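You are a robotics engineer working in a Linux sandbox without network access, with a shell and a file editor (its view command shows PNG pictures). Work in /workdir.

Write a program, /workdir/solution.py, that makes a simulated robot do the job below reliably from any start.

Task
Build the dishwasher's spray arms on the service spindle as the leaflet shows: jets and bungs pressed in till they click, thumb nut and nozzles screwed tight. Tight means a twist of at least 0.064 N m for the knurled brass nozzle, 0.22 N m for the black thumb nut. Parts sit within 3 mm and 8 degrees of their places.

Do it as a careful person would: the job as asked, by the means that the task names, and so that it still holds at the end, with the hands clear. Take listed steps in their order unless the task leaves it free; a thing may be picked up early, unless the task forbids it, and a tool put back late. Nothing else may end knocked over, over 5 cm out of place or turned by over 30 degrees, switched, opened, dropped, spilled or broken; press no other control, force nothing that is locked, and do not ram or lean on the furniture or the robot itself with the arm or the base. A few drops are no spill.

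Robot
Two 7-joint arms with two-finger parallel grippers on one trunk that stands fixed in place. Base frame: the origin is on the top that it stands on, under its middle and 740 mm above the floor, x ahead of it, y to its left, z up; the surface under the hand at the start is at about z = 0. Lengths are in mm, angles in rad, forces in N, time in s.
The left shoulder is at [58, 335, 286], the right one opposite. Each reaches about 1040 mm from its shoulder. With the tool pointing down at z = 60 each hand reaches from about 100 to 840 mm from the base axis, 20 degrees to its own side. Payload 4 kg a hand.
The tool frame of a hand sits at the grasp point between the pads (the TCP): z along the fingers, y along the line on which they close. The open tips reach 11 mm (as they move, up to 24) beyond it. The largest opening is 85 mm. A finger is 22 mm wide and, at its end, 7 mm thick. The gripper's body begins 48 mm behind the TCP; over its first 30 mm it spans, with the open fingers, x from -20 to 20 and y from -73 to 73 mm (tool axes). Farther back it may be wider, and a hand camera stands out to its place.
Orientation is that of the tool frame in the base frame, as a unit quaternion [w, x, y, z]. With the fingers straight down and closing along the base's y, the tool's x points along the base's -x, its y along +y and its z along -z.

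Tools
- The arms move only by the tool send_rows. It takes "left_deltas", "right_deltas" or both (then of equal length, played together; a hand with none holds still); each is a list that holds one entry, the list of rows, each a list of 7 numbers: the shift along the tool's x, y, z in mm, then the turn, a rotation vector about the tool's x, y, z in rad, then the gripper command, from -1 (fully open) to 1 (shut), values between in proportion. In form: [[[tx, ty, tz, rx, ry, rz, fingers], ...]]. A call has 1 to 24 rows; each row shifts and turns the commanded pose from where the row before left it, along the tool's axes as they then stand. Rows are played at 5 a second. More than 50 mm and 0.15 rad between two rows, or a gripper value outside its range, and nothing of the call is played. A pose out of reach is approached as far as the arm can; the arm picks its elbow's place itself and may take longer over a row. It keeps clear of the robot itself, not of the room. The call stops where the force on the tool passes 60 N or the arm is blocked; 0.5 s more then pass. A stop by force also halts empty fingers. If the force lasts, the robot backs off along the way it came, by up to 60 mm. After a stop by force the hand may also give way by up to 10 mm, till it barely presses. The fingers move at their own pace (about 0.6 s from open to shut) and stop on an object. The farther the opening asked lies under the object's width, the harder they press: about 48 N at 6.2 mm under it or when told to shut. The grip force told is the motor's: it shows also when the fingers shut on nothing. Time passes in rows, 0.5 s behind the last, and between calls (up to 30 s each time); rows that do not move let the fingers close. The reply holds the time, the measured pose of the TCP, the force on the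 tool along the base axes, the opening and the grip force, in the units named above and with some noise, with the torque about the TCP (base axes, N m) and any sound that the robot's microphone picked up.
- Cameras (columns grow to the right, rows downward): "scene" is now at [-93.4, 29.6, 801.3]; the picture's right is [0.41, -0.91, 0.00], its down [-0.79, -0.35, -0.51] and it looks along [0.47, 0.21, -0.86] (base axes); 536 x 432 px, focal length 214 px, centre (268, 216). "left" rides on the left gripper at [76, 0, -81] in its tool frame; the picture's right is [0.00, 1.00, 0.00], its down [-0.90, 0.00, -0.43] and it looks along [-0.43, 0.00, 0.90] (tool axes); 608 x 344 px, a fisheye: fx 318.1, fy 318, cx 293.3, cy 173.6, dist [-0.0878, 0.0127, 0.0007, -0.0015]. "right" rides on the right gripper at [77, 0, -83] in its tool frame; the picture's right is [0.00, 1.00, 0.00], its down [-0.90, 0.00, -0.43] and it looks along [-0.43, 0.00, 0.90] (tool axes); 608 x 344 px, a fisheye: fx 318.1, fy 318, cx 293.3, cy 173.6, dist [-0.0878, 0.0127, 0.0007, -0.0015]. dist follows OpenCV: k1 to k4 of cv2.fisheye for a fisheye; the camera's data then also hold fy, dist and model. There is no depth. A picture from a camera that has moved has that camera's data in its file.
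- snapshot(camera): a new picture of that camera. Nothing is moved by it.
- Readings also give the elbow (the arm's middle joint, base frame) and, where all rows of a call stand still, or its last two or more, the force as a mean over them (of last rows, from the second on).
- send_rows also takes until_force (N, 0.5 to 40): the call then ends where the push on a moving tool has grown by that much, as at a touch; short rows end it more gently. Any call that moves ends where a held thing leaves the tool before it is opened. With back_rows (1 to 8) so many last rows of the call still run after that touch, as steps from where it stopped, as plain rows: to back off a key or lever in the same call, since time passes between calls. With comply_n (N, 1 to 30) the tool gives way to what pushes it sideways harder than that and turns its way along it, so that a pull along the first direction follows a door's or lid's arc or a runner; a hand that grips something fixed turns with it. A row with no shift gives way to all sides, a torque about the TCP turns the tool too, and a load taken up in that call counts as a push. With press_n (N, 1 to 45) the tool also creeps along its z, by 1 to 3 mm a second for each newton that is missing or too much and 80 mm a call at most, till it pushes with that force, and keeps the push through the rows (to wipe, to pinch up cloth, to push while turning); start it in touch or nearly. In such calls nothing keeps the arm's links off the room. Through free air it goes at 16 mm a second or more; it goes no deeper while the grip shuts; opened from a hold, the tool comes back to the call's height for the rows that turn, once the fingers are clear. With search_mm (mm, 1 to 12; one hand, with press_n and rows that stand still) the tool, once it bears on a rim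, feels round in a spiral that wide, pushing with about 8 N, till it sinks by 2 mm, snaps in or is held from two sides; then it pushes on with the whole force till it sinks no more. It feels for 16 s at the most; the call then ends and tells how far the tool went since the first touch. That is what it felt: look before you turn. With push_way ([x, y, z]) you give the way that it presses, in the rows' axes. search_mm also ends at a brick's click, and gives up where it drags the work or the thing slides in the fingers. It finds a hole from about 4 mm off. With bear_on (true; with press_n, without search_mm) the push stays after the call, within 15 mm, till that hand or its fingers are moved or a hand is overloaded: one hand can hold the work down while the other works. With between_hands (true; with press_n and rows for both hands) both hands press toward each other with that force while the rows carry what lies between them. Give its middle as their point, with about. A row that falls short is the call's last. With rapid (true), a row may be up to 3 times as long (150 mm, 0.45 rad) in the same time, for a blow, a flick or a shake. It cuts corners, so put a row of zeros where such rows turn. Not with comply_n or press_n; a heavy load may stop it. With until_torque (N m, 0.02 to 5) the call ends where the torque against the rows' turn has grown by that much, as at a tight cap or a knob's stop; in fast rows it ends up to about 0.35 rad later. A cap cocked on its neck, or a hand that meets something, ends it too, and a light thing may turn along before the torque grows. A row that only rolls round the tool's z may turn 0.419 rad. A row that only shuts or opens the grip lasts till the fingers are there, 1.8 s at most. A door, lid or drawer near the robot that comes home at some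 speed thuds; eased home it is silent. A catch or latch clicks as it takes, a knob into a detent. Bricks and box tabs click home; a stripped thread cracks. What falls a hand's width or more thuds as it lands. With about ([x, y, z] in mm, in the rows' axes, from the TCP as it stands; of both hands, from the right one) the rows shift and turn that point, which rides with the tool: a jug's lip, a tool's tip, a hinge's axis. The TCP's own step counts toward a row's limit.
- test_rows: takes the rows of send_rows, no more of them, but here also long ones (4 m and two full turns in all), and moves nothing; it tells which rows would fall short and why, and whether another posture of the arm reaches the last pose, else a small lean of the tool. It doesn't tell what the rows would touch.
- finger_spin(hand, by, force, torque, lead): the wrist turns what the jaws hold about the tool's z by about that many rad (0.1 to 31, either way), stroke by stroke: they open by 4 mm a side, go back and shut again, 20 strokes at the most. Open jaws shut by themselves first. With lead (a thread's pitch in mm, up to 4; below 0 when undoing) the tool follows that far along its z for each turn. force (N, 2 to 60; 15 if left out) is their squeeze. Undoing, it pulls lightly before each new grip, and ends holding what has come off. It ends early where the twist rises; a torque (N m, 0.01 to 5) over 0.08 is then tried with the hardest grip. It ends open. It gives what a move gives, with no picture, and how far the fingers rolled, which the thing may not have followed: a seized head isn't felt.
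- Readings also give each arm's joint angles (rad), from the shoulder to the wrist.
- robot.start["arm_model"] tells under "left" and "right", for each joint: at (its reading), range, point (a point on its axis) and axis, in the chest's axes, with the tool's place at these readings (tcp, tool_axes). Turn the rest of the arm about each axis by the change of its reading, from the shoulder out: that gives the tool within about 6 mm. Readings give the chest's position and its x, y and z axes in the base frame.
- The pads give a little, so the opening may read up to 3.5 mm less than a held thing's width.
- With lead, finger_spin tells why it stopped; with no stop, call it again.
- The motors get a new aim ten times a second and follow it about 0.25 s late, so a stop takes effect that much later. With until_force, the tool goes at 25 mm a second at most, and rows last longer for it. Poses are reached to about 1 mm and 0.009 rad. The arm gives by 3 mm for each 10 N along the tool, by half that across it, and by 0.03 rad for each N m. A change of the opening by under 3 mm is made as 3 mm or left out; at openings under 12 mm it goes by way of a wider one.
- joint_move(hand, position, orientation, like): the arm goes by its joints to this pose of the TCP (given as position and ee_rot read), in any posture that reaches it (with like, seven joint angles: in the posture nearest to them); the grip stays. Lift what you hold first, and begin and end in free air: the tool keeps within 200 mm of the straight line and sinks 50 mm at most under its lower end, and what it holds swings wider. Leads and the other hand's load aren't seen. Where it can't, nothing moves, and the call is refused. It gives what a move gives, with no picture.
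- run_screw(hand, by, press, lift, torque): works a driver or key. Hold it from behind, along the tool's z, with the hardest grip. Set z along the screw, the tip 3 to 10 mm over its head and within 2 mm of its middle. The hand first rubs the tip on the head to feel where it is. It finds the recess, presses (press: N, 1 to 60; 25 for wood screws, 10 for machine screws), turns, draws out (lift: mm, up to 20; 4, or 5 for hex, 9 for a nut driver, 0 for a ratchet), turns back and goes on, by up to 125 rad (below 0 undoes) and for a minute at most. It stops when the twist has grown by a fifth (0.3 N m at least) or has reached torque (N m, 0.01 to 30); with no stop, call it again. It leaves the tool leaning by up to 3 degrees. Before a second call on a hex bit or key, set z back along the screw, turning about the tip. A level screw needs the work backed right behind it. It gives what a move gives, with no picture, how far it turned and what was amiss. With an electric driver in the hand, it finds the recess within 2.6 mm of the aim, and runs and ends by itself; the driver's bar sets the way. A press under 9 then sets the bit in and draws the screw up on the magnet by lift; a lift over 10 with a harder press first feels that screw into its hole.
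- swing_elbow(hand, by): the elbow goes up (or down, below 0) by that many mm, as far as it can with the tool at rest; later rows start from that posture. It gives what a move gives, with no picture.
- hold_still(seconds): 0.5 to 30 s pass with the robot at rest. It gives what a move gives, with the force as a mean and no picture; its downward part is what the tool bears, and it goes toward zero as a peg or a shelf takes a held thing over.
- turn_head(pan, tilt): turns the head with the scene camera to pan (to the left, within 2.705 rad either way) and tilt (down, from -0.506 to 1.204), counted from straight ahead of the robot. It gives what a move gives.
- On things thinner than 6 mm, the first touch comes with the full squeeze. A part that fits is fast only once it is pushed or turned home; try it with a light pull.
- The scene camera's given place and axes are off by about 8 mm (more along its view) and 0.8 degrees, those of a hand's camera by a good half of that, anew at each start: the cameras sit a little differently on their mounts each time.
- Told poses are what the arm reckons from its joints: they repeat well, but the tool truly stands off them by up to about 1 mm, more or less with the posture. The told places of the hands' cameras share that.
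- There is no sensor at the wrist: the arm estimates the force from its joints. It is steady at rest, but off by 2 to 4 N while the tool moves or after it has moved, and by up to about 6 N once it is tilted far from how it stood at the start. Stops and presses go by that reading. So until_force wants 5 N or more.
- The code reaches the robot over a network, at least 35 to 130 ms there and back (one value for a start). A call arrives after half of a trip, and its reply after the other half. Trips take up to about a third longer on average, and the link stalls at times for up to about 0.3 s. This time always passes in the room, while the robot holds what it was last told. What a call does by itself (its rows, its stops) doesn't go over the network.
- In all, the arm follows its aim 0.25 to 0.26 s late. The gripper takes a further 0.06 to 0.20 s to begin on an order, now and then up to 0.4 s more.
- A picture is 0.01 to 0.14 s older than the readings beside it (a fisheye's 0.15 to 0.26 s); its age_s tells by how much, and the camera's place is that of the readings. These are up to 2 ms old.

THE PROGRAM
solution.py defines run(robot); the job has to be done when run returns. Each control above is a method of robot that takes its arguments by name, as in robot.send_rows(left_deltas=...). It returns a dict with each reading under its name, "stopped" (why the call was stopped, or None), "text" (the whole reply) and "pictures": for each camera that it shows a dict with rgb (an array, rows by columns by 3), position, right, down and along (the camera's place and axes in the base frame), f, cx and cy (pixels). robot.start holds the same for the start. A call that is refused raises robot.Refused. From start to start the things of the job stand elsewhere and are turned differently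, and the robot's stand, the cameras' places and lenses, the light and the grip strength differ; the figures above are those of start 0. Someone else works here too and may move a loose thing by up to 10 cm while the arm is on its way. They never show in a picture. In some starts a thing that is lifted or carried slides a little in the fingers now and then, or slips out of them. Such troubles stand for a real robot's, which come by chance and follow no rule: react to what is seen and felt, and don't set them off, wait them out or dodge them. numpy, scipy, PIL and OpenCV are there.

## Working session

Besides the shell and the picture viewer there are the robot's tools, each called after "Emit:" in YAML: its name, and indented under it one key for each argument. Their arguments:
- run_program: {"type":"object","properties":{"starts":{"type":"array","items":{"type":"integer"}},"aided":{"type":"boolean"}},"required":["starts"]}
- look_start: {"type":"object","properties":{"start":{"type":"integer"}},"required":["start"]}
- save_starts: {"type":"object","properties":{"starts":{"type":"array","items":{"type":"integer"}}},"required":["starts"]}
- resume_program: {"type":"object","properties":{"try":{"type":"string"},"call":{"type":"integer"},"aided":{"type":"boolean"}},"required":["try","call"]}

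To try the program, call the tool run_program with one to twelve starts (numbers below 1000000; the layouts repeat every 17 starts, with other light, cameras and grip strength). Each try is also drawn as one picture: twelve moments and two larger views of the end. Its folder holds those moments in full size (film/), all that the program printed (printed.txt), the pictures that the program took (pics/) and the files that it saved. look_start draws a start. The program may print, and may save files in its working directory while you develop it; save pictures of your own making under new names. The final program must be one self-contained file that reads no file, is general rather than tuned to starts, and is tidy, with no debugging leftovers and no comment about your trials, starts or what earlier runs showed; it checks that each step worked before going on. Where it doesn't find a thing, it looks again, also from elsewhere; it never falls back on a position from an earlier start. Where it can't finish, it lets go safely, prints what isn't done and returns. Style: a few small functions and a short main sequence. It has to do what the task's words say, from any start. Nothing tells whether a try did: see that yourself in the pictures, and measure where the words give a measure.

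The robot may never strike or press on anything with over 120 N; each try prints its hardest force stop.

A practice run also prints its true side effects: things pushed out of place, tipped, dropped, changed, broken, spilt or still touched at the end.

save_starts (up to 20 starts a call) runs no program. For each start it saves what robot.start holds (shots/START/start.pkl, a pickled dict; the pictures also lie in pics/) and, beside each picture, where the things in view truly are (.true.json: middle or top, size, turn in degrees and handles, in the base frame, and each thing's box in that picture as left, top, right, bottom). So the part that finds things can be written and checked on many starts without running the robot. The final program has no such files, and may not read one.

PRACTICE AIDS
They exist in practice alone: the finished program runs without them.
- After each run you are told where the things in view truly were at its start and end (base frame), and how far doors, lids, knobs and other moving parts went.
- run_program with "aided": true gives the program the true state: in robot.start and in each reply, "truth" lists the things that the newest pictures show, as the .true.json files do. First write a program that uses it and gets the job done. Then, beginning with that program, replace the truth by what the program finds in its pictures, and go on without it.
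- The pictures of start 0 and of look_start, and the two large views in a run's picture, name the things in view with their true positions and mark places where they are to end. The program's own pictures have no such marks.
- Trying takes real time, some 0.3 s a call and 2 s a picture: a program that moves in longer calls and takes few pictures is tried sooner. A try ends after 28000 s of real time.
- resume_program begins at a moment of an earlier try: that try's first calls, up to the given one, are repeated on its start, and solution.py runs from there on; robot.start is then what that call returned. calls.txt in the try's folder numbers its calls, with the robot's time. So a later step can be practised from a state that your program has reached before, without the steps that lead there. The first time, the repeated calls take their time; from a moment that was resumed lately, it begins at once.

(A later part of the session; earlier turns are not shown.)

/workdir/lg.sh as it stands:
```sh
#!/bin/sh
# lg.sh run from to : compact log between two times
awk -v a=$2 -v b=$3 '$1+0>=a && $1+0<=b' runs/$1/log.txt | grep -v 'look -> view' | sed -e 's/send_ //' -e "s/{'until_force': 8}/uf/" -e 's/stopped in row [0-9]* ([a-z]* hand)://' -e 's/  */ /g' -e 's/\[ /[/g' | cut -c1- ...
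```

Emit:
run_program:
  starts: [112,113,114,115,116,117,118,119,120,121,122,123]

```text
start 112: the program ran to its end; ended at 1983 s after 922 calls; force stops 0; side effects: none; picture: runs/039_start112/film.png
truly, at the start (base frame, mm): bearing ring middle [213.0, -276.0, 5.0], turned -83.0 degrees; grey wash arm middle [249.0, -30.0, 11.0], turned -91.0 degrees; spacer sleeve middle [424.0, -205.0, 15.0], turned -96.0 degrees; steel rinse arm middle [341.0, -326.0, 7.0], turned 88.0 degrees; blue jet middle [427.0, 22.0, 16.0], turned 5.0 degrees; blue jet middle [371.0, 71.0, 16.0], turned 74.0 degrees; blue jet middle [318.0, 145.0, 8.0], turned 94.0 degrees; blue jet middle [306.0, -15.0, 8.0], turned 84.0 degrees; blue jet middle [427.0, 91.0, 16.0], turned 27.0 degrees; blue jet middle [132.0, 199.0, 8.0], turned -103.0 degrees; red bung middle [190.0, -2.0, 11.0], turned 175.0 degrees; red bung middle [408.0, 365.0, 11.0], turned 77.0 degrees; knurled brass nozzle middle [191.0, -123.0, 10.0], turned 70.0 degrees; knurled brass nozzle middle [510.0, 82.0, 10.0], turned 102.0 degrees; black thumb nut middle [504.0, -44.0, 9.0], turned 8.0 degrees; spray arm leaflet middle [650.0, -28.0, 133.0], turned -93.0 degrees
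truly, at the end (base frame, mm): bearing ring middle [390.0, -30.0, 33.0], turned 15.0 degrees; grey wash arm middle [390.0, -30.0, 48.0], turned -90.0 degrees; spacer sleeve middle [390.0, -31.0, 74.0], turned -67.0 degrees; steel rinse arm middle [390.0, -30.0, 96.0], turned 1.0 degrees; blue jet middle [390.0, -75.0, 63.0], turned -71.0 degrees; blue jet middle [390.0, -110.0, 63.0], turned -57.0 degrees; blue jet middle [390.0, 83.0, 63.0], turned 43.0 degrees; blue jet middle [390.0, 50.0, 63.0], turned 128.0 degrees; blue jet middle [390.0, -143.0, 63.0], turned -15.0 degrees; red bung middle [390.0, -176.0, 61.0], turned 103.0 degrees; red bung middle [390.0, 116.0, 61.0], turned -34.0 degrees; knurled brass nozzle middle [189.0, -123.0, 9.0], turned 160.0 degrees; black thumb nut middle [326.0, 3.0, 10.0], turned 67.0 degrees; long divider middle [335.0, -622.0, 36.0], turned 0.0 degrees; short divider middle [335.0, -570.0, 36.0], turned 0.0 degrees; small blue beaker rack middle [312.0, -820.0, 57.0], turned -90.0 degrees
228 setback: the bearing ring slipped
283 setback: the wash arm slipped
835 setback: the bung does not lie as it did
868 setback: the bung slipped
1231 setback: the thumb nut is not on its thread
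1262 setback: no hand gets at the thumb nut
1327 setback: no hand gets at the thumb nut
1426 setback: no hand gets at the thumb nut
1459 setback: no hand gets at the thumb nut
1518 setback: no hand gets at the thumb nut
1709 setback: no hand gets at the thumb nut
1730 setback: no hand gets at the thumb nut
1790 setback: no hand gets at the thumb nut
1867 setback: no hand gets at the thumb nut
1910 setback: no hand gets at the thumb nut
1964 setback: no hand gets at the thumb nut
Stopped, as no hand gets at the thumb nut. Not done: thumb nut, nozzle, nozzle
time 1983, cpu 212

start 113: the program ran to its end; ended at 1411 s after 564 calls; force stops 0; side effects: none; picture: runs/039_start113/film.png
truly, at the start (base frame, mm): bearing ring middle [273.0, -221.0, 5.0], turned 125.0 degrees; grey wash arm middle [216.0, 33.0, 11.0], turned 124.0 degrees; spacer sleeve middle [365.0, -152.0, 15.0], turned 20.0 degrees; steel rinse arm middle [488.0, -262.0, 7.0], turned -36.0 degrees; blue jet middle [195.0, 219.0, 8.0], turned -22.0 degrees; blue jet middle [241.0, 225.0, 8.0], turned -170.0 degrees; blue jet middle [464.0, 354.0, 8.0], turned -125.0 degrees; blue jet middle [309.0, 241.0, 8.0], turned -43.0 degrees; blue jet middle [422.0, 82.0, 16.0], turned -158.0 degrees; blue jet middle [383.0, -24.0, 16.0], turned 37.0 degrees; red bung middle [518.0, 196.0, 11.0], turned -175.0 degrees; red bung middle [513.0, 151.0, 11.0], turned 83.0 degrees; knurled brass nozzle middle [376.0, 118.0, 18.0], turned -22.0 degrees; knurled brass nozzle middle [195.0, -225.0, 10.0], turned 37.0 degrees; black thumb nut middle [517.0, 87.0, 9.0], turned 134.0 degrees; short divider middle [335.0, -418.0, 36.0], turned 0.0 degrees
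truly, at the end (base frame, mm): grey wash arm middle [390.0, 70.0, 48.0], turned 90.0 degrees; spacer sleeve middle [390.0, 70.0, 74.0], turned -6.0 degrees; steel rinse arm middle [390.0, 70.0, 96.0], turned 0.0 degrees; blue jet middle [389.0, -43.0, 63.0], turned -62.0 degrees; blue jet middle [389.0, -10.0, 63.0], turned -41.0 degrees; blue jet middle [390.0, 115.0, 63.0], turned 162.0 degrees; blue jet middle [390.0, 183.0, 63.0], turned 180.0 degrees; blue jet middle [390.0, 25.0, 63.0], turned -38.0 degrees; blue jet middle [390.0, 150.0, 63.0], turned 71.0 degrees; red bung middle [389.0, -76.0, 61.0], turned 68.0 degrees; red bung middle [391.0, 216.0, 61.0], turned 116.0 degrees; knurled brass nozzle middle [473.0, 69.0, 109.0], turned -63.0 degrees; knurled brass nozzle middle [307.0, 70.0, 109.0], turned -18.0 degrees; black thumb nut middle [390.0, 70.0, 112.0], turned -53.0 degrees; small blue beaker rack middle [312.0, -720.0, 57.0], turned -90.0 degrees; long divider middle [335.0, -522.0, 36.0], turned 0.0 degrees
414 setback: the jet does not lie as it did
time 1411, cpu 79

start 114: the program ran to its end; ended at 1476 s after 597 calls; force stops 0; side effects: none; picture: runs/039_start114/film.png
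truly, at the start (base frame, mm): bearing ring middle [145.0, 49.0, 5.0], turned -57.0 degrees; grey wash arm middle [282.0, 16.0, 11.0], turned 94.0 degrees; spacer sleeve middle [174.0, -63.0, 15.0], turned -6.0 degrees; steel rinse arm middle [371.0, -222.0, 7.0], turned 152.0 degrees; blue jet middle [205.0, 382.0, 8.0], turned 60.0 degrees; blue jet middle [509.0, 258.0, 8.0], turned -106.0 degrees; blue jet middle [471.0, 193.0, 16.0], turned -64.0 degrees; blue jet middle [176.0, 212.0, 8.0], turned 44.0 degrees; blue jet middle [224.0, 216.0, 8.0], turned -179.0 degrees; blue jet middle [424.0, 257.0, 8.0], turned -73.0 degrees; red bung middle [499.0, 55.0, 11.0], turned 38.0 degrees; red bung middle [339.0, 465.0, 11.0], turned 69.0 degrees; knurled brass nozzle middle [395.0, -3.0, 18.0], turned 107.0 degrees; knurled brass nozzle middle [454.0, 104.0, 18.0], turned 68.0 degrees; black thumb nut middle [119.0, -117.0, 9.0], turned 27.0 degrees; spray arm leaflet middle [645.0, -24.0, 133.0], turned -85.0 degrees
truly, at the end (base frame, mm): grey wash arm middle [390.0, 70.0, 48.0], turned 90.0 degrees; spacer sleeve middle [390.0, 69.0, 74.0], turned 91.0 degrees; steel rinse arm middle [390.0, 70.0, 96.0], turned -180.0 degrees; blue jet middle [390.0, 115.0, 63.0], turned 38.0 degrees; blue jet middle [390.0, 183.0, 63.0], turned 54.0 degrees; blue jet middle [390.0, 150.0, 63.0], turned 50.0 degrees; red bung middle [391.0, 216.0, 61.0], turned 121.0 degrees; red bung middle [390.0, -76.0, 61.0], turned -26.0 degrees; knurled brass nozzle middle [307.0, 69.0, 109.0], turned -50.0 degrees; knurled brass nozzle middle [473.0, 70.0, 109.0], turned -107.0 degrees; black thumb nut middle [390.0, 70.0, 112.0], turned 119.0 degrees; small blue beaker rack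 middle [312.0, -720.0, 57.0], turned -90.0 degrees; long divider middle [335.0, -522.0, 36.0], turned 0.0 degrees; orange beaker middle [262.0, -925.0, 40.0], turned 0.0 degrees; orange beaker middle [350.0, -925.0, 40.0], turned 0.0 degrees; short divider middle [335.0, -470.0, 36.0], turned 0.0 degrees
635 setback: the jet does not lie as it did
682 setback: the jet does not lie as it did
time 1476, cpu 78

start 115: the program ran to its end; ended at 1476 s after 574 calls; force stops 0; side effects: none; picture: runs/039_start115/film.png
truly, at the start (base frame, mm): bearing ring middle [470.0, -109.0, 5.0], turned -128.0 degrees; grey wash arm middle [176.0, 30.0, 11.0], turned 99.0 degrees; spacer sleeve middle [285.0, -47.0, 15.0], turned 164.0 degrees; steel rinse arm middle [339.0, -260.0, 7.0], turned -97.0 degrees; blue jet middle [325.0, 409.0, 8.0], turned 151.0 degrees; blue jet middle [275.0, 164.0, 8.0], turned 26.0 degrees; blue jet middle [292.0, 81.0, 8.0], turned 16.0 degrees; blue jet middle [491.0, -7.0, 8.0], turned 6.0 degrees; blue jet middle [456.0, 257.0, 8.0], turned -177.0 degrees; blue jet middle [278.0, 236.0, 8.0], turned -143.0 degrees; red bung middle [482.0, 139.0, 11.0], turned -88.0 degrees; red bung middle [251.0, 49.0, 11.0], turned 173.0 degrees; knurled brass nozzle middle [430.0, 67.0, 18.0], turned 63.0 degrees; knurled brass nozzle middle [255.0, -124.0, 10.0], turned -34.0 degrees; black thumb nut middle [467.0, -274.0, 9.0], turned 46.0 degrees; spray arm leaflet middle [651.0, 142.0, 133.0], turned -88.0 degrees
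truly, at the end (base frame, mm): grey wash arm middle [390.0, 70.0, 48.0], turned 90.0 degrees; spacer sleeve middle [390.0, 70.0, 74.0], turned -140.0 degrees; steel rinse arm middle [390.0, 70.0, 96.0], turned 180.0 degrees; blue jet middle [390.0, -10.0, 63.0], turned 126.0 degrees; blue jet middle [390.0, 25.0, 63.0], turned -42.0 degrees; blue jet middle [389.0, -43.0, 63.0], turned 38.0 degrees; red bung middle [391.0, 216.0, 61.0], turned -58.0 degrees; red bung middle [389.0, -76.0, 61.0], turned -164.0 degrees; knurled brass nozzle middle [307.0, 70.0, 109.0], turned 113.0 degrees; knurled brass nozzle middle [473.0, 70.0, 109.0], turned -118.0 degrees; black thumb nut middle [390.0, 70.0, 112.0], turned -23.0 degrees; small blue beaker rack middle [312.0, -720.0, 57.0], turned -90.0 degrees; long divider middle [335.0, -522.0, 36.0], turned 0.0 degrees; orange beaker middle [262.0, -925.0, 40.0], turned 0.0 degrees; orange beaker middle [350.0, -925.0, 40.0], turned 0.0 degrees; short divider middle [335.0, -470.0, 36.0], turned 0.0 degrees
250 setback: the jet slipped
1277 setback: the nozzle does not lie as it did
time 1476, cpu 78

start 116: the program ran to its end; ended at 1464 s after 554 calls; force stops 0; side effects: none; picture: runs/039_start116/film.png
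truly, at the start (base frame, mm): bearing ring middle [323.0, 216.0, 5.0], turned 160.0 degrees; grey wash arm middle [256.0, 340.0, 11.0], turned -94.0 degrees; spacer sleeve middle [154.0, 379.0, 15.0], turned 74.0 degrees; steel rinse arm middle [194.0, 144.0, 7.0], turned 3.0 degrees; blue jet middle [288.0, 781.0, 8.0], turned -97.0 degrees; blue jet middle [461.0, 679.0, 8.0], turned 73.0 degrees; blue jet middle [178.0, 430.0, 8.0], turned 113.0 degrees; blue jet middle [279.0, 827.0, 8.0], turned -136.0 degrees; blue jet middle [61.0, 468.0, 8.0], turned -112.0 degrees; blue jet middle [129.0, 684.0, 8.0], turned 168.0 degrees; red bung middle [435.0, 737.0, 11.0], turned 175.0 degrees; red bung middle [459.0, 502.0, 11.0], turned 17.0 degrees; knurled brass nozzle middle [133.0, 216.0, 10.0], turned 114.0 degrees; knurled brass nozzle middle [431.0, 44.0, 10.0], turned -178.0 degrees; black thumb nut middle [462.0, 284.0, 9.0], turned -75.0 degrees; short divider middle [285.0, -68.0, 36.0], turned 0.0 degrees
truly, at the end (base frame, mm): grey wash arm middle [340.0, 420.0, 48.0], turned -90.0 degrees; spacer sleeve middle [340.0, 420.0, 74.0], turned -8.0 degrees; steel rinse arm middle [340.0, 420.0, 96.0], turned 0.0 degrees; blue jet middle [340.0, 465.0, 63.0], turned 119.0 degrees; blue jet middle [341.0, 500.0, 63.0], turned 79.0 degrees; blue jet middle [341.0, 533.0, 63.0], turned 99.0 degrees; red bung middle [339.0, 274.0, 61.0], turned 36.0 degrees; red bung middle [341.0, 566.0, 61.0], turned 63.0 degrees; knurled brass nozzle middle [257.0, 419.0, 109.0], turned -117.0 degrees; knurled brass nozzle middle [423.0, 420.0, 109.0], turned 101.0 degrees; black thumb nut middle [340.0, 420.0, 112.0], turned -85.0 degrees; orange beaker middle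 [212.0, -663.0, 40.0], turned 0.0 degrees; orange beaker middle [300.0, -663.0, 40.0], turned 0.0 degrees; orange beaker middle [212.0, -575.0, 40.0], turned 0.0 degrees; orange beaker middle [300.0, -575.0, 40.0], turned 0.0 degrees; orange beaker middle [388.0, -663.0, 40.0], turned 0.0 degrees
127 setback: the fingers missed the bearing ring
350 setback: the jet has slid in the fingers
449 setback: the jet slipped
time 1464, cpu 58

start 117: the program ran to its end; ended at 1873 s after 766 calls; force stops 0; side effects: none; picture: runs/039_start117/film.png
truly, at the start (base frame, mm): bearing ring middle [244.0, 167.0, 5.0], turned 44.0 degrees; grey wash arm middle [255.0, 370.0, 11.0], turned -90.0 degrees; spacer sleeve middle [199.0, 242.0, 15.0], turned 70.0 degrees; steel rinse arm middle [479.0, -21.0, 7.0], turned 25.0 degrees; blue jet middle [183.0, 468.0, 8.0], turned -60.0 degrees; blue jet middle [437.0, 458.0, 16.0], turned 65.0 degrees; blue jet middle [452.0, 571.0, 8.0], turned 43.0 degrees; blue jet middle [148.0, 512.0, 8.0], turned 78.0 degrees; blue jet middle [540.0, 649.0, 8.0], turned -179.0 degrees; blue jet middle [334.0, 482.0, 10.0], turned -153.0 degrees; red bung middle [523.0, 398.0, 11.0], turned -29.0 degrees; red bung middle [171.0, 380.0, 11.0], turned 82.0 degrees; knurled brass nozzle middle [159.0, 288.0, 10.0], turned 38.0 degrees; knurled brass nozzle middle [506.0, 290.0, 10.0], turned -129.0 degrees; black thumb nut middle [372.0, 114.0, 9.0], turned 178.0 degrees; spray arm leaflet middle [654.0, 370.0, 133.0], turned -90.0 degrees
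truly, at the end (base frame, mm): grey wash arm middle [390.0, 370.0, 48.0], turned -90.0 degrees; spacer sleeve middle [390.0, 370.0, 74.0], turned -5.0 degrees; steel rinse arm middle [390.0, 370.0, 96.0], turned 1.0 degrees; blue jet middle [390.0, 290.0, 63.0], turned -70.0 degrees; blue jet middle [391.0, 483.0, 63.0], turned 146.0 degrees; blue jet middle [390.0, 325.0, 63.0], turned -60.0 degrees; blue jet middle [389.0, 257.0, 63.0], turned -122.0 degrees; red bung middle [391.0, 516.0, 61.0], turned -123.0 degrees; red bung middle [389.0, 224.0, 61.0], turned 76.0 degrees; knurled brass nozzle middle [307.0, 369.0, 109.0], turned -6.0 degrees; knurled brass nozzle middle [473.0, 371.0, 109.0], turned 83.0 degrees; black thumb nut middle [390.0, 370.0, 112.0], turned -61.0 degrees; orange beaker middle [262.0, -713.0, 40.0], turned 0.0 degrees; orange beaker middle [262.0, -625.0, 40.0], turned 0.0 degrees; orange beaker middle [350.0, -713.0, 40.0], turned 0.0 degrees; orange beaker middle [350.0, -625.0, 40.0], turned 0.0 degrees
129 setback: the jet does not lie as it did
255 setback: the jet does not lie as it did
598 setback: the fingers do not get round the jet
666 setback: the jet has slid in the fingers
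721 setback: the jet has slid in the fingers
815 setback: the fingers do not get round the jet
844 setback: the fingers do not get round the jet
872 setback: the fingers do not get round the jet
903 setback: the fingers do not get round the jet
964 setback: the jet does not lie as it did
1684 setback: the nozzle does not lie as it did
time 1873, cpu 105

start 118: the program ran to its end; ended at 1439 s after 567 calls; force stops 0; side effects: none; picture: runs/039_start118/film.png
truly, at the start (base frame, mm): bearing ring middle [558.0, -79.0, 5.0], turned -143.0 degrees; grey wash arm middle [268.0, 130.0, 11.0], turned -87.0 degrees; spacer sleeve middle [201.0, -127.0, 15.0], turned -120.0 degrees; steel rinse arm middle [357.0, -162.0, 7.0], turned -76.0 degrees; blue jet middle [267.0, 332.0, 8.0], turned -107.0 degrees; blue jet middle [274.0, -64.0, 8.0], turned -74.0 degrees; blue jet middle [126.0, 166.0, 8.0], turned -43.0 degrees; blue jet middle [474.0, 402.0, 8.0], turned -38.0 degrees; blue jet middle [157.0, 374.0, 8.0], turned 174.0 degrees; blue jet middle [403.0, 258.0, 16.0], turned -47.0 degrees; red bung middle [218.0, 464.0, 11.0], turned -147.0 degrees; red bung middle [321.0, 491.0, 11.0], turned 39.0 degrees; knurled brass nozzle middle [387.0, 67.0, 18.0], turned 149.0 degrees; knurled brass nozzle middle [361.0, 18.0, 18.0], turned 130.0 degrees; black thumb nut middle [504.0, 28.0, 9.0], turned 127.0 degrees; spray arm leaflet middle [658.0, 181.0, 133.0], turned -92.0 degrees
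truly, at the end (base frame, mm): grey wash arm middle [390.0, 170.0, 48.0], turned -90.0 degrees; spacer sleeve middle [390.0, 169.0, 74.0], turned -73.0 degrees; steel rinse arm middle [390.0, 170.0, 96.0], turned -180.0 degrees; blue jet middle [390.0, 90.0, 63.0], turned -109.0 degrees; blue jet middle [390.0, 57.0, 63.0], turned -140.0 degrees; blue jet middle [390.0, 125.0, 63.0], turned -120.0 degrees; red bung middle [390.0, 23.0, 62.0], turned 122.0 degrees; red bung middle [390.0, 316.0, 61.0], turned -45.0 degrees; knurled brass nozzle middle [307.0, 169.0, 109.0], turned 156.0 degrees; knurled brass nozzle middle [473.0, 170.0, 109.0], turned 92.0 degrees; black thumb nut middle [390.0, 170.0, 112.0], turned 109.0 degrees; orange beaker middle [262.0, -825.0, 40.0], turned 0.0 degrees; small blue beaker rack middle [312.0, -620.0, 57.0], turned -90.0 degrees; orange beaker middle [350.0, -825.0, 40.0], turned 0.0 degrees; orange beaker middle [262.0, -913.0, 40.0], turned 0.0 degrees; orange beaker middle [438.0, -825.0, 40.0], turned 0.0 degrees
166 setback: the nozzle slipped
1064 setback: the nozzle does not lie as it did
1245 setback: the nozzle does not lie as it did
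time 1439, cpu 81

start 119: the program ran to its end; ended at 1539 s after 611 calls; force stops 0; side effects: none; picture: runs/039_start119/film.png
truly, at the start (base frame, mm): bearing ring middle [505.0, -30.0, 5.0], turned 156.0 degrees; grey wash arm middle [245.0, 311.0, 11.0], turned -92.0 degrees; spacer sleeve middle [319.0, 129.0, 15.0], turned 95.0 degrees; steel rinse arm middle [293.0, 27.0, 7.0], turned -21.0 degrees; blue jet middle [306.0, 262.0, 8.0], turned 116.0 degrees; blue jet middle [325.0, 358.0, 8.0], turned 77.0 degrees; blue jet middle [249.0, 657.0, 8.0], turned -9.0 degrees; blue jet middle [515.0, 487.0, 8.0], turned -127.0 degrees; blue jet middle [445.0, 602.0, 8.0], turned 141.0 degrees; blue jet middle [444.0, 381.0, 16.0], turned -174.0 degrees; red bung middle [473.0, 541.0, 11.0], turned -35.0 degrees; red bung middle [156.0, 381.0, 11.0], turned 125.0 degrees; knurled brass nozzle middle [304.0, 189.0, 10.0], turned 9.0 degrees; knurled brass nozzle middle [406.0, 280.0, 18.0], turned -176.0 degrees; black thumb nut middle [182.0, 153.0, 9.0], turned -86.0 degrees; short divider middle [335.0, -168.0, 36.0], turned 0.0 degrees
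truly, at the end (base frame, mm): grey wash arm middle [390.0, 320.0, 48.0], turned -90.0 degrees; spacer sleeve middle [390.0, 320.0, 74.0], turned 37.0 degrees; steel rinse arm middle [390.0, 320.0, 96.0], turned 0.0 degrees; blue jet middle [391.0, 433.0, 63.0], turned 76.0 degrees; blue jet middle [390.0, 400.0, 63.0], turned 79.0 degrees; blue jet middle [390.0, 365.0, 63.0], turned 81.0 degrees; red bung middle [391.0, 466.0, 61.0], turned -9.0 degrees; red bung middle [389.0, 174.0, 62.0], turned 101.0 degrees; knurled brass nozzle middle [473.0, 319.0, 109.0], turned 86.0 degrees; knurled brass nozzle middle [307.0, 320.0, 109.0], turned -109.0 degrees; black thumb nut middle [390.0, 320.0, 112.0], turned -113.0 degrees; orange beaker middle [262.0, -675.0, 40.0], turned 0.0 degrees; orange beaker middle [262.0, -763.0, 40.0], turned 0.0 degrees; orange beaker middle [350.0, -675.0, 40.0], turned 0.0 degrees; orange beaker middle [350.0, -763.0, 40.0], turned 0.0 degrees; orange beaker middle [438.0, -675.0, 40.0], turned 0.0 degrees
276 setback: the jet does not lie as it did
521 setback: the jet has slid in the fingers
576 setback: the jet has slid in the fingers
1376 setback: the nozzle does not lie as it did
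time 1539, cpu 69

start 120: the program ran to its end; ended at 1511 s after 602 calls; force stops 0; side effects: none; picture: runs/039_start120/film.png
truly, at the start (base frame, mm): bearing ring middle [395.0, -112.0, 5.0], turned -52.0 degrees; grey wash arm middle [210.0, 134.0, 11.0], turned -86.0 degrees; spacer sleeve middle [279.0, 108.0, 15.0], turned 171.0 degrees; steel rinse arm middle [311.0, -192.0, 7.0], turned 90.0 degrees; blue jet middle [302.0, 234.0, 8.0], turned 123.0 degrees; blue jet middle [273.0, 544.0, 8.0], turned 40.0 degrees; blue jet middle [418.0, 278.0, 16.0], turned -94.0 degrees; blue jet middle [295.0, 331.0, 8.0], turned -122.0 degrees; blue jet middle [441.0, 207.0, 16.0], turned 14.0 degrees; blue jet middle [425.0, 99.0, 16.0], turned 98.0 degrees; red bung middle [384.0, 547.0, 11.0], turned -129.0 degrees; red bung middle [190.0, 375.0, 11.0], turned 110.0 degrees; knurled brass nozzle middle [422.0, -26.0, 9.0], turned 105.0 degrees; knurled brass nozzle middle [386.0, -223.0, 10.0], turned 164.0 degrees; black thumb nut middle [317.0, -42.0, 9.0], turned 148.0 degrees; spray arm leaflet middle [632.0, 286.0, 133.0], turned -82.0 degrees
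truly, at the end (base frame, mm): grey wash arm middle [390.0, 170.0, 48.0], turned -90.0 degrees; spacer sleeve middle [390.0, 169.0, 74.0], turned 144.0 degrees; steel rinse arm middle [390.0, 170.0, 96.0], turned 180.0 degrees; blue jet middle [390.0, 57.0, 63.0], turned -141.0 degrees; blue jet middle [390.0, 90.0, 63.0], turned -61.0 degrees; blue jet middle [390.0, 125.0, 63.0], turned -19.0 degrees; red bung middle [390.0, 24.0, 61.0], turned 122.0 degrees; knurled brass nozzle middle [307.0, 170.0, 109.0], turned -72.0 degrees; knurled brass nozzle middle [473.0, 170.0, 109.0], turned 83.0 degrees; black thumb nut middle [390.0, 170.0, 112.0], turned 73.0 degrees; orange beaker middle [262.0, -825.0, 40.0], turned 0.0 degrees; small blue beaker rack middle [312.0, -620.0, 57.0], turned -90.0 degrees; orange beaker middle [350.0, -825.0, 40.0], turned 0.0 degrees; orange beaker middle [262.0, -913.0, 40.0], turned 0.0 degrees; orange beaker middle [438.0, -825.0, 40.0], turned 0.0 degrees; orange beaker middle [350.0, -913.0, 40.0], turned 0.0 degrees
514 setback: the jet slipped
1281 setback: the nozzle slipped
time 1511, cpu 80

start 121: the program ran to its end; ended at 1395 s after 545 calls; force stops 0; side effects: none; picture: runs/039_start121/film.png
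truly, at the start (base frame, mm): bearing ring middle [512.0, -237.0, 5.0], turned 132.0 degrees; grey wash arm middle [198.0, 127.0, 11.0], turned -127.0 degrees; spacer sleeve middle [117.0, -223.0, 15.0], turned 91.0 degrees; steel rinse arm middle [329.0, -236.0, 7.0], turned 57.0 degrees; blue jet middle [405.0, 156.0, 16.0], turned 179.0 degrees; blue jet middle [350.0, 247.0, 8.0], turned -7.0 degrees; blue jet middle [489.0, 320.0, 8.0], turned -126.0 degrees; blue jet middle [283.0, 417.0, 8.0], turned 119.0 degrees; blue jet middle [422.0, 109.0, 16.0], turned 30.0 degrees; blue jet middle [520.0, 277.0, 8.0], turned 174.0 degrees; red bung middle [179.0, 382.0, 11.0], turned -91.0 degrees; red bung middle [200.0, 325.0, 11.0], turned -154.0 degrees; knurled brass nozzle middle [298.0, -80.0, 10.0], turned 161.0 degrees; knurled brass nozzle middle [522.0, 180.0, 10.0], turned 109.0 degrees; black thumb nut middle [238.0, -59.0, 9.0], turned -175.0 degrees; spray arm leaflet middle [656.0, 60.0, 133.0], turned -92.0 degrees
truly, at the end (base frame, mm): grey wash arm middle [390.0, 70.0, 48.0], turned -90.0 degrees; spacer sleeve middle [390.0, 69.0, 74.0], turned 77.0 degrees; steel rinse arm middle [390.0, 70.0, 96.0], turned 0.0 degrees; blue jet middle [390.0, 25.0, 63.0], turned -69.0 degrees; blue jet middle [390.0, -43.0, 63.0], turned -127.0 degrees; blue jet middle [390.0, -10.0, 63.0], turned -50.0 degrees; blue jet middle [391.0, 183.0, 63.0], turned 20.0 degrees; red bung middle [390.0, -76.0, 61.0], turned -85.0 degrees; red bung middle [391.0, 216.0, 61.0], turned 161.0 degrees; knurled brass nozzle middle [307.0, 70.0, 109.0], turned 61.0 degrees; knurled brass nozzle middle [473.0, 69.0, 109.0], turned -117.0 degrees; black thumb nut middle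 [390.0, 70.0, 112.0], turned -100.0 degrees; small blue beaker rack middle [312.0, -720.0, 57.0], turned -90.0 degrees; long divider middle [335.0, -522.0, 36.0], turned 0.0 degrees; orange beaker middle [262.0, -925.0, 40.0], turned 0.0 degrees; orange beaker middle [350.0, -925.0, 40.0], turned 0.0 degrees
225 setback: the wash arm does not lie as it did
time 1395, cpu 73

start 122: the program ran to its end; ended at 1366 s after 548 calls; force stops 0; side effects: none; picture: runs/039_start122/film.png
truly, at the start (base frame, mm): bearing ring middle [253.0, -77.0, 5.0], turned 86.0 degrees; grey wash arm middle [170.0, 116.0, 11.0], turned -60.0 degrees; spacer sleeve middle [361.0, -279.0, 15.0], turned -112.0 degrees; steel rinse arm middle [472.0, -316.0, 7.0], turned 97.0 degrees; blue jet middle [465.0, 385.0, 8.0], turned 125.0 degrees; blue jet middle [474.0, 303.0, 8.0], turned -59.0 degrees; blue jet middle [515.0, 150.0, 8.0], turned -138.0 degrees; blue jet middle [233.0, 303.0, 8.0], turned 123.0 degrees; blue jet middle [425.0, 14.0, 16.0], turned 69.0 degrees; blue jet middle [497.0, 197.0, 8.0], turned -4.0 degrees; red bung middle [157.0, 351.0, 11.0], turned -125.0 degrees; red bung middle [356.0, 425.0, 11.0], turned 132.0 degrees; knurled brass nozzle middle [242.0, -196.0, 10.0], turned 41.0 degrees; knurled brass nozzle middle [403.0, -173.0, 9.0], turned 178.0 degrees; black thumb nut middle [206.0, -290.0, 9.0], turned 156.0 degrees; spray arm leaflet middle [627.0, 181.0, 133.0], turned -89.0 degrees
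truly, at the end (base frame, mm): grey wash arm middle [390.0, 70.0, 48.0], turned -90.0 degrees; spacer sleeve middle [390.0, 70.0, 74.0], turned -51.0 degrees; steel rinse arm middle [390.0, 70.0, 96.0], turned 179.0 degrees; blue jet middle [390.0, 25.0, 63.0], turned -131.0 degrees; blue jet middle [390.0, -43.0, 63.0], turned -47.0 degrees; blue jet middle [390.0, 183.0, 63.0], turned 89.0 degrees; blue jet middle [390.0, -10.0, 63.0], turned -43.0 degrees; red bung middle [390.0, -76.0, 61.0], turned -143.0 degrees; red bung middle [390.0, 216.0, 61.0], turned 142.0 degrees; knurled brass nozzle middle [473.0, 69.0, 109.0], turned -116.0 degrees; knurled brass nozzle middle [307.0, 71.0, 109.0], turned 54.0 degrees; black thumb nut middle [390.0, 70.0, 112.0], turned -147.0 degrees; small blue beaker rack middle [312.0, -720.0, 57.0], turned -90.0 degrees; long divider middle [335.0, -522.0, 36.0], turned 0.0 degrees; orange beaker middle [262.0, -925.0, 40.0], turned 0.0 degrees; orange beaker middle [350.0, -925.0, 40.0], turned 0.0 degrees
time 1366, cpu 79

start 123: the program ran to its end; ended at 1453 s after 602 calls; force stops 0; side effects: none; picture: runs/039_start123/film.png
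truly, at the start (base frame, mm): bearing ring middle [135.0, 34.0, 5.0], turned 47.0 degrees; grey wash arm middle [150.0, 137.0, 11.0], turned 7.0 degrees; spacer sleeve middle [482.0, -356.0, 15.0], turned 115.0 degrees; steel rinse arm middle [221.0, -163.0, 7.0], turned -83.0 degrees; blue jet middle [362.0, 226.0, 16.0], turned 127.0 degrees; blue jet middle [371.0, 119.0, 16.0], turned 81.0 degrees; blue jet middle [308.0, 440.0, 8.0], turned -71.0 degrees; blue jet middle [239.0, 218.0, 8.0], turned -103.0 degrees; blue jet middle [164.0, 251.0, 8.0], turned -78.0 degrees; blue jet middle [264.0, 59.0, 8.0], turned 76.0 degrees; red bung middle [355.0, 382.0, 11.0], turned 147.0 degrees; red bung middle [225.0, 375.0, 10.0], turned -105.0 degrees; knurled brass nozzle middle [518.0, 158.0, 10.0], turned 178.0 degrees; knurled brass nozzle middle [313.0, -34.0, 10.0], turned -137.0 degrees; black thumb nut middle [156.0, -91.0, 9.0], turned 170.0 degrees; spray arm leaflet middle [653.0, 56.0, 133.0], turned -91.0 degrees
truly, at the end (base frame, mm): grey wash arm middle [390.0, 70.0, 48.0], turned -90.0 degrees; spacer sleeve middle [389.0, 70.0, 74.0], turned 114.0 degrees; steel rinse arm middle [390.0, 70.0, 96.0], turned 0.0 degrees; blue jet middle [390.0, -10.0, 63.0], turned -70.0 degrees; blue jet middle [390.0, 25.0, 63.0], turned -107.0 degrees; blue jet middle [390.0, -43.0, 63.0], turned -48.0 degrees; red bung middle [389.0, 216.0, 61.0], turned 137.0 degrees; red bung middle [391.0, -76.0, 61.0], turned -143.0 degrees; knurled brass nozzle middle [473.0, 70.0, 109.0], turned 72.0 degrees; knurled brass nozzle middle [307.0, 70.0, 109.0], turned -153.0 degrees; black thumb nut middle [390.0, 70.0, 112.0], turned 126.0 degrees; small blue beaker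 rack middle [312.0, -720.0, 57.0], turned -90.0 degrees; long divider middle [335.0, -522.0, 36.0], turned 0.0 degrees; orange beaker middle [262.0, -925.0, 40.0], turned 0.0 degrees; orange beaker middle [350.0, -925.0, 40.0], turned 0.0 degrees; short divider middle [335.0, -470.0, 36.0], turned 0.0 degrees
523 setback: the jet does not lie as it did
579 setback: the jet does not lie as it did
time 1453, cpu 85
```

```bash
cd /workdir; ./lg.sh 039_start112 1170 1330 230 | cut -c1-230; grep "seek -> thumb" runs/039_start112/log.txt | cut -c1-120; ls runs/039_start113/film
```

```text
 1170.0 #599 r [506.7 -47.3 29.6] F [-2.5 -0.9 1.9] w 32.8 g7 
 1171.0 #600 r [506.7 -47.3 29.7] F [-2.3 -0.8 2.2] w 32.8 g33 
 1172.2 #601 r [506.6 -47.6 41.7] F [-3. -0.5 1.7] w 32.8 g33 
 1173.9 #602 r [506.7 -48. 157.9] F [-2.3 0. 0.1] w 32.8 g32 
 1173.9 insert ('thumb nut', 0, 0, array([387.4, -33.3, 141.4]))
 1176.1 #603 joint r [482.1 -37.8 160. ] F [-1.9 -0.9 2.3] w 32.8 g32 
 1178.3 #604 joint r [453.7 -32.2 170.5] F [-0.8 0.1 0.4] w 32.8 g31 
 1180.5 #605 joint r [422.4 -31.3 169.9] F [-2.7 -0.7 0.4] w 32.8 g31 
 1182.6 #606 joint r [386.9 -33. 171.6] F [-1.8 -0.2 0.4] w 32.8 g32 
 1183.4 #607 r [387.6 -33.5 157.1] F [-1.3 -0.7 0.3] w 32.8 g32 
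 1184.4 #608 r [388. -33.2 157.3] F [-1. -0.7 0.1] w 32.8 g57 
 1185.6 #609 r uf [387.8 -33.3 155. ] F [-1.6 -0.5 1.3] w 32.8 g57 FORCE
 1186.7 #610 r uf [388. -33.1 155. ] F [-2.1 -0.3 0.9] w 32.8 g57 FORCE
 1192.8 #611 r {'press_n': 12, 'search_mm': 7} [392.5 -28. 144. ] F [-1.1 0.4 0.5] w 32.8 g57 the right tool went since the first touch: [4.0, 5.1, -11.1] | it sank and bears again, or is held from two sides; the commanded pose is
 1193.6 #612 r [392.7 -26.6 144. ] F [-0.7 -0.4 0.2] w 32.8 g57 
 1194.9 #613 r uf [392.7 -26.6 143.9] F [-1.5 -0.4 0.7] w 32.8 g57 FORCE
 1195.8 #614 r [392.7 -26.6 143.8] F [-2.1 -0.2 0.3] w 48.8 g0 
 1196.8 #615 r [392.5 -26.8 156.4] F [-1. -1.2 0.1] w 48.8 g0 
 1197.6 #616 r [392.6 -26.8 175.6] F [-0.4 -0.8 1. ] w 48.8 g0 
 1197.6 screw_tight ('thumb nut', 0, 0)
 1203.5 #617 joint r [390.1 -30. 198.8] F [-2.8 -0.9 1.3] w 48.8 g0 
 1204.5 #618 r [389.5 -31.1 161.3] F [-2.7 -0.9 2.6] w 48.8 g0 
 1206.3 #619 r uf [389.7 -30.8 139.3] F [-3.6 -2. 1.6] w 48.8 g0 
 1207.5 #620 r [393.4 -24. 144.5] F [1.3 8.5 6.9] w 20.8 g59 
 1209.5 #621 r [394.8 -21.6 147.7] F [-2.7 0.2 0.9] w 48.4 g0 
 1209.5 clear_seat ('thumb nut', 0, 0)
 1210.5 #622 r [389.9 -30.4 151.1] F [-2. 0.3 1.5] w 48.4 g0 
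 1211.3 #623 r [389.9 -30.1 168.5] F [-1.5 -0.7 -0.2] w 48.4 g0 
 1215.5 #624 joint r [389.7 -30.6 199.4] F [-2.5 -0.5 0. ] w 48.4 g0 
 1216.5 #625 r [389.4 -30.7 160.9] F [-1.3 -0.2 -0.1] w 70.4 g0 
 1218.3 #626 r uf [390.3 -30. 139.3] F [-1.6 -1.8 2.3] w 70.4 g0 
 1219.5 #627 r [390.3 -29.8 139.4] F [-2.2 -1.8 2.5] w 49.6 g0 
 1220.8 #628 r [390.3 -29.8 139.4] F [-2.4 -1.7 2.5] w 45.6 g0 
 1222.1 #629 r [390.3 -29.8 139.4] F [-2.4 -1.8 2.4] w 42.4 g0 
 1223.3 #630 r [390.3 -29.8 139.4] F [-2.5 -1.8 2.6] w 39.6 g0 
 1224.6 #631 r [390.3 -29.8 139.4] F [-2.2 -1.7 2.4] w 36.4 g0 
 1225.9 #632 r [390.3 -29.8 139.4] F [-2.2 -1.7 2.4] w 32.5 g0 
 1227.2 #633 r [390.3 -29.8 139.3] F [-2.3 -1.8 2.3] w 29.6 g0 
 1228.5 #634 r [390.3 -29.7 139.3] F [-2.2 -1.7 2.3] w 26.4 g0 
 1229.8 #635 r [390.3 -29.7 139.3] F [-2.3 -1.9 2.5] w 23.6 g0 
 1231.1 #636 r [390.3 -29.7 139.3] F [-2.3 -1.9 2.4] w 20.4 g0 
 1231.1 !! SETBACK the thumb nut is not on its thread
 1232.3 #637 r [389.9 -30.1 151.1] F [-1.7 -0.3 2. ] w 20.4 g0 
 1233.3 #638 r [390.5 -29.4 179.9] F [-0.5 -0.9 0.9] w 20.4 g0 
 1233.3 seek ('thumb nut', array([389.7, -30.5, 121. ]))
 1240.4 #639 joint r [380.8 12. 188.6] F [-1.7 -0.9 2.2] w 20.4 g0 
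 1242.0 #640 r [380.7 11.9 188.2] F [-1.8 -1.1 2. ] w 84.8 g0 
 1247.6 #642 joint r [431.6 -43.6 188.5] F [-0.5 -0.3 0.3] w 84.8 g0 
 1248.4 #643 r [431.5 -43.4 188.3] F [-0.7 -0.2 0.3] w 84.8 g0 
 1254.4 #645 joint r [444.3 12.9 188.1] F [-2.5 1.2 2. ] w 84.8 g0 
 1255.2 #646 r [444.6 12.7 188.2] F [-2.4 1.4 1.9] w 84.8 g0 
 1261.0 #648 joint r [489.8 -47.2 188.3] F [-1.4 -0.6 1.8] w 84.8 g0 
 1261.8 #649 r [489.7 -47.2 188.4] F [-1.5 -0.5 1.8] w 84.8 g0 
 1261.8 seek -> thumb nut [326.1 5.1 9. ] tilt 0 hd 117.3 score 0.77 (1.0s)
 1261.8 fit_part ('thumb nut', 0, 0)
 1261.8 plan_building -> None (3.5s)
 1261.8 plan_moving -> None (1.6s)
 1261.8 plan_moving -> None (1.6s)
 1261.8 plan_moving -> None (1.5s)
 1261.8 plan_moving -> None (1.5s)
 1261.8 !! SETBACK no hand gets at the thumb nut
 1261.8 seek ('thumb nut', array([326.1, 5.1, 9. ]))
 1278.4 #651 joint r [307.4 46.1 200.2] F [-2. -0.2 3. ] w 84.8 g0 
 1279.2 #652 r [307.5 46.1 200.1] F [-2. -0.3 2.9] w 84.8 g0 
 1285.7 #654 joint r [371.1 4.3 199.9] F [-2.4 -0.4 3.3] w 84.8 g0 
 1286.5 #655 r [371.1 4.3 200.1] F [-2.5 -0.4 3.4] w 84.8 g0 
 1292.6 #657 joint r [229. 93.1 134.2] F [-1.7 -1. 2.6] w 84.8 g0 
 1293.4 #658 r [229.2 93.1 134.4] F [-1.7 -1.2 2.4] w 84.8 g0 
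 1297.6 #660 joint r [565. -106.8 634.3] F [-0.7 -1.2 -0.1] w 84.8 g0 
 1301.5 #661 joint r [623.9 -17.6 813.2] F [-2.2 0.1 -0.3] w 84.8 g0 
 1303.8 #662 joint r [472.3 120.3 409.6] F [-1.4 -0.3 1.6] w 84.8 g0 
 1306.2 #663 joint r [237.6 -34.2 134.1] F [-0.5 0.2 1.4] w 84.8 g0 
 1307.0 #664 r [237.3 -34.1 134. ] F [0. 0.6 0.9] w 84.8 g0 
 1311.0 #666 joint r [473.8 118.8 409.4] F [0.4 0.7 -1. ] w 84.8 g0 
 1314.1 #667 joint r [624.1 -18.1 812. ] F [-0.7 0.8 0.6] w 84.8 g0 
 1317.9 #668 joint r [528.2 -48.1 569.2] F [-0.7 -0.8 0.5] w 84.8 g0 
 1320.3 #669 joint r [181.8 2.3 188.2] F [-2. -0.9 2.1] w 84.8 g0 
 1321.1 #670 r [182.3 2.8 188.7] F [-2. -1. 1.9] w 84.8 g0 
 1326.4 #672 joint r [253.5 -27.7 188.2] F [-1.6 -0.3 1.5] w 84.8 g0 
 1327.2 #673 r [253.4 -27.7 188.1] F [-1.8 -0.2 1.6] w 84.8 g0 
 1327.2 seek -> thumb nut [330.5 2.3 7.8] tilt 19 hd -29.8 score 0.76 (3.2s)
 1327.2 fit_part ('thumb nut', 0, 0)
 1327.2 plan_building -> None (2.8s)
 1327.2 plan_moving -> None (1.0s)
 1327.2 plan_moving -> None (1.1s)
 1327.2 plan_moving -> None (1.0s)
 1327.2 plan_moving -> None (1.0s)
 1327.2 !! SETBACK no hand gets at the thumb nut
 1327.2 seek ('thumb nut', array([330.5, 2.3, 7.8]))
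 1261.8 seek -> thumb nut [326.1   5.1   9. ] tilt 0 hd 117.3 score 0.77  (1.0s)
 1327.2 seek -> thumb nut [330.5   2.3   7.8] tilt 19 hd -29.8 score 0.76  (3.2s)
 1425.5 seek -> thumb nut [326.2   6.9   9. ] tilt 0 hd 151.6 score 0.81  (3.1s)
 1459.3 seek -> thumb nut [329.    2.4   7.4] tilt 11 hd -35.4 score 0.82  (1.2s)
 1518.4 seek -> thumb nut [327.2   0.2   8.7] tilt 23 hd -77.6 score 0.71  (2.1s)
 1709.4 seek -> thumb nut [329.    4.5   8.7] tilt 11 hd -28.7 score 0.71  (5.9s)
 1729.9 seek -> thumb nut [326.2   4.4   9. ] tilt 0 hd 100.6 score 0.85  (0.5s)
 1790.2 seek -> thumb nut [326.8   3.4   9. ] tilt 0 hd 19.2 score 0.76  (1.9s)
 1867.3 seek -> thumb nut [325.8   2.9   9. ] tilt 0 hd 33.8 score 0.73  (2.2s)
 1909.7 seek -> thumb nut [325.9  -2.    8.4] tilt 15 hd -75.2 score 0.75  (0.9s)
 1964.3 seek -> thumb nut [324.9   2.2   9. ] tilt 0 hd 32.0 score 0.72  (1.6s)
00_0s.png
01_48s.png
02_86s.png
03_146s.png
04_214s.png
05_297s.png
06_459s.png
07_637s.png
08_829s.png
09_1037s.png
10_1229s.png
11_1411s.png
```

```bash
cd /workdir && grep -n "SETBACK\|seek ->\|plan_moving ->\|plan_building -> [a-z]\|close_look" runs/039_start117/log.txt | awk '$2+0>560 && $2+0<1010' | cut -c1-190; ./lg.sh 039_start117 585 600 200
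```

```text
353:  585.3 plan_building -> jet [332.  484.2   8. ] tilt 90 hd -13.2 by left tilt 10/80 grip 0.0 cost 4.4/0.6 spare 7/14 to [386.  501.6  75.5] (0.6s)
358:  592.3 close_look -> jet [335.2 481.7   8. ] tilt 90 hd -13.2 moved [ 3.1 -2.5 -0. ]  (0.3s)
362:  598.3 !! SETBACK the fingers do not get round the jet
372:  612.8 seek -> jet [332.5 480.4   8. ] tilt 90 hd -25.2 score 0.79  (0.8s)
375:  612.8 plan_moving -> jet [147.7 512.6   8. ] tilt 90 hd 80.1 by left tilt 30/30 grip 0.6 cost 0.9/1.8 spare 14/14 to [204.6 729.8  27.7] (2.5s)
380:  621.1 close_look -> jet [149.1 512.5   8. ] tilt 90 hd 79.1 moved [ 1.4 -0.1 -0. ]  (0.3s)
396:  641.8 plan_building -> jet [210.  729.8   8. ] tilt 90 hd 180.0 by left tilt 21/69 grip 0.0 cost 0.4/0.7 spare 14/14 to [389.3 502.7  79.4] (0.7s)
401:  650.7 close_look -> jet [210.9 726.7   8. ] tilt 90 hd -178.2 moved [ 0.9 -3.1 -0. ]  (0.1s)
414:  666.4 !! SETBACK the jet has slid in the fingers
434:  700.4 seek -> jet [209.7 733.    8. ] tilt 90 hd 177.9 score 0.89  (0.5s)
436:  700.4 plan_building -> jet [209.7 733.    8. ] tilt 90 hd 177.9 by left tilt 21/69 grip 0.0 cost 0.9/0.5 spare 14/14 to [389.3 502.7  79.4] (0.5s)
441:  705.1 close_look -> jet [209.9 732.7   8. ] tilt 90 hd 180.0 moved [ 0.2 -0.3 -0. ]  (0.2s)
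454:  721.0 !! SETBACK the jet has slid in the fingers
474:  755.5 seek -> jet [208.8 724.8   8. ] tilt 90 hd 177.3 score 0.85  (0.6s)
476:  755.5 plan_building -> jet [208.8 724.8   8. ] tilt 90 hd 177.3 by left tilt 21/69 grip 0.0 cost 0.9/0.7 spare 14/14 to [389.3 502.7  79.4] (0.6s)
481:  760.4 close_look -> jet [209.6 724.6   8. ] tilt 90 hd 179.4 moved [ 0.9 -0.2 -0. ]  (0.2s)
511:  799.7 plan_moving -> jet [332.5 480.4   8. ] tilt 90 hd -25.2 by left tilt 16/16 grip 1.4 cost 3.4/3.3 spare 7/14 to [211.4 734.6  30.5] (3.8s)
516:  810.2 close_look -> jet [334.1 482.    8. ] tilt 90 hd -5.6 moved [ 1.6  1.6 -0. ]  (0.0s)
520:  815.4 !! SETBACK the fingers do not get round the jet
530:  830.1 seek -> jet [332.3 480.4   8. ] tilt 90 hd -24.0 score 0.77  (0.7s)
533:  830.1 plan_moving -> jet [332.3 480.4   8. ] tilt 90 hd -24.0 by left tilt 16/16 grip 1.4 cost 3.1/3.1 spare 7/14 to [211.4 734.6  30.5] (3.6s)
538:  839.1 close_look -> jet [334.4 482.1   8. ] tilt 90 hd -5.3 moved [ 2.1  1.8 -0. ]  (0.0s)
542:  844.3 !! SETBACK the fingers do not get round the jet
552:  857.4 seek -> jet [332.7 480.3   8. ] tilt 90 hd -25.2 score 0.85  (0.8s)
555:  857.4 plan_moving -> jet [332.7 480.3   8. ] tilt 90 hd -25.2 by left tilt 16/16 grip 1.4 cost 3.6/3.8 spare 7/14 to [213.5 733.3  30.5] (4.5s)
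560:  867.2 close_look -> jet [334.2 481.8   8. ] tilt 90 hd -5.9 moved [ 1.5  1.5 -0. ]  (0.0s)
564:  872.3 !! SETBACK the fingers do not get round the jet
574:  887.4 seek -> jet [332.4 480.5   8. ] tilt 90 hd -22.8 score 0.84  (0.7s)
577:  887.4 plan_moving -> jet [332.4 480.5   8. ] tilt 90 hd -22.8 by left tilt 16/16 grip 1.4 cost 4.1/4.3 spare 7/14 to [211.4 734.6  30.5] (5.1s)
582:  897.6 close_look -> jet [334.2 482.    8. ] tilt 90 hd -5.3 moved [ 1.8  1.5 -0. ]  (0.0s)
586:  902.8 !! SETBACK the fingers do not get round the jet
596:  918.0 seek -> jet [333.2 480.7   8. ] tilt 90 hd -20.1 score 0.81  (0.8s)
599:  918.0 plan_moving -> jet [333.2 480.7   8. ] tilt 90 hd -20.1 by left tilt 12/12 grip 3.4 cost 4.0/6.4 spare 14/14 to [215.5 729.2  28.8] (5.1s)
604:  928.3 close_look -> jet [332.9 480.4   8. ] tilt 90 hd -21.6 moved [-0.3 -0.2 -0. ]  (0.0s)
622:  955.1 plan_building -> jet [210.  729.8   8. ] tilt 90 hd -150.0 by left tilt 10/80 grip 0.0 cost 1.5/1.9 spare 14/14 to [392.4 238.1  75.5] (0.9s)
627:  964.3 !! SETBACK the jet does not lie as it did
637:  983.6 seek -> jet [203.5 728.1   8. ] tilt 90 hd -102.2 score 0.92  (0.8s)
639:  983.6 plan_building -> jet [203.5 728.1   8. ] tilt 90 hd -102.2 by left tilt 16/74 grip 0.0 cost 1.1/1.6 spare 14/14 to [395.8 238.5  77.7] (0.9s)
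644:  990.6 close_look -> jet [203.7 728.6   8. ] tilt 90 hd -102.2 moved [ 0.2  0.5 -0. ]  (0.2s)
 585.3 #282 l [389.4 290. 181.5] F [0.2 -0.7 -1.1] w 0.0 g31 
 585.3 fit_part ('jet', 0, 113)
 585.3 plan_building -> jet [332. 484.2 8. ] tilt 90 hd -13.2 by left tilt 10/80 grip 0.0 cost 4.4/0.6 spare 7/14 to [386. 501.6 75.5] (0.6s)
 585.3 take [320.5 486.9 27. ]
 590.5 #283 joint l [320.7 486.5 178.4] F [-0.4 -0.7 0.9] w 0.0 g31 
 592.3 #284 l [320.2 486.9 72.2] F [-1.4 0.2 0.2] w 22.8 g0 
 592.3 close_look -> jet [335.2 481.7 8. ] tilt 90 hd -13.2 moved [3.1 -2.5 -0. ] (0.3s)
 594.8 #286 l [324.3 485.2 57.3] F [0.1 0.7 1.1] w 22.8 g0 
 597.2 #287 l uf [323.9 484.5 30.1] F [0.6 -0.7 1.8] w 22.8 g0 FORCE
 598.3 #288 l uf [324.1 484.4 30.2] F [0.8 -0.8 0.9] w 22.8 g0 FORCE
 598.3 !! SETBACK the fingers do not get round the jet
 599.4 #289 l [324.2 484.6 41.9] F [1.1 -0.4 -1. ] w 22.8 g0 
```

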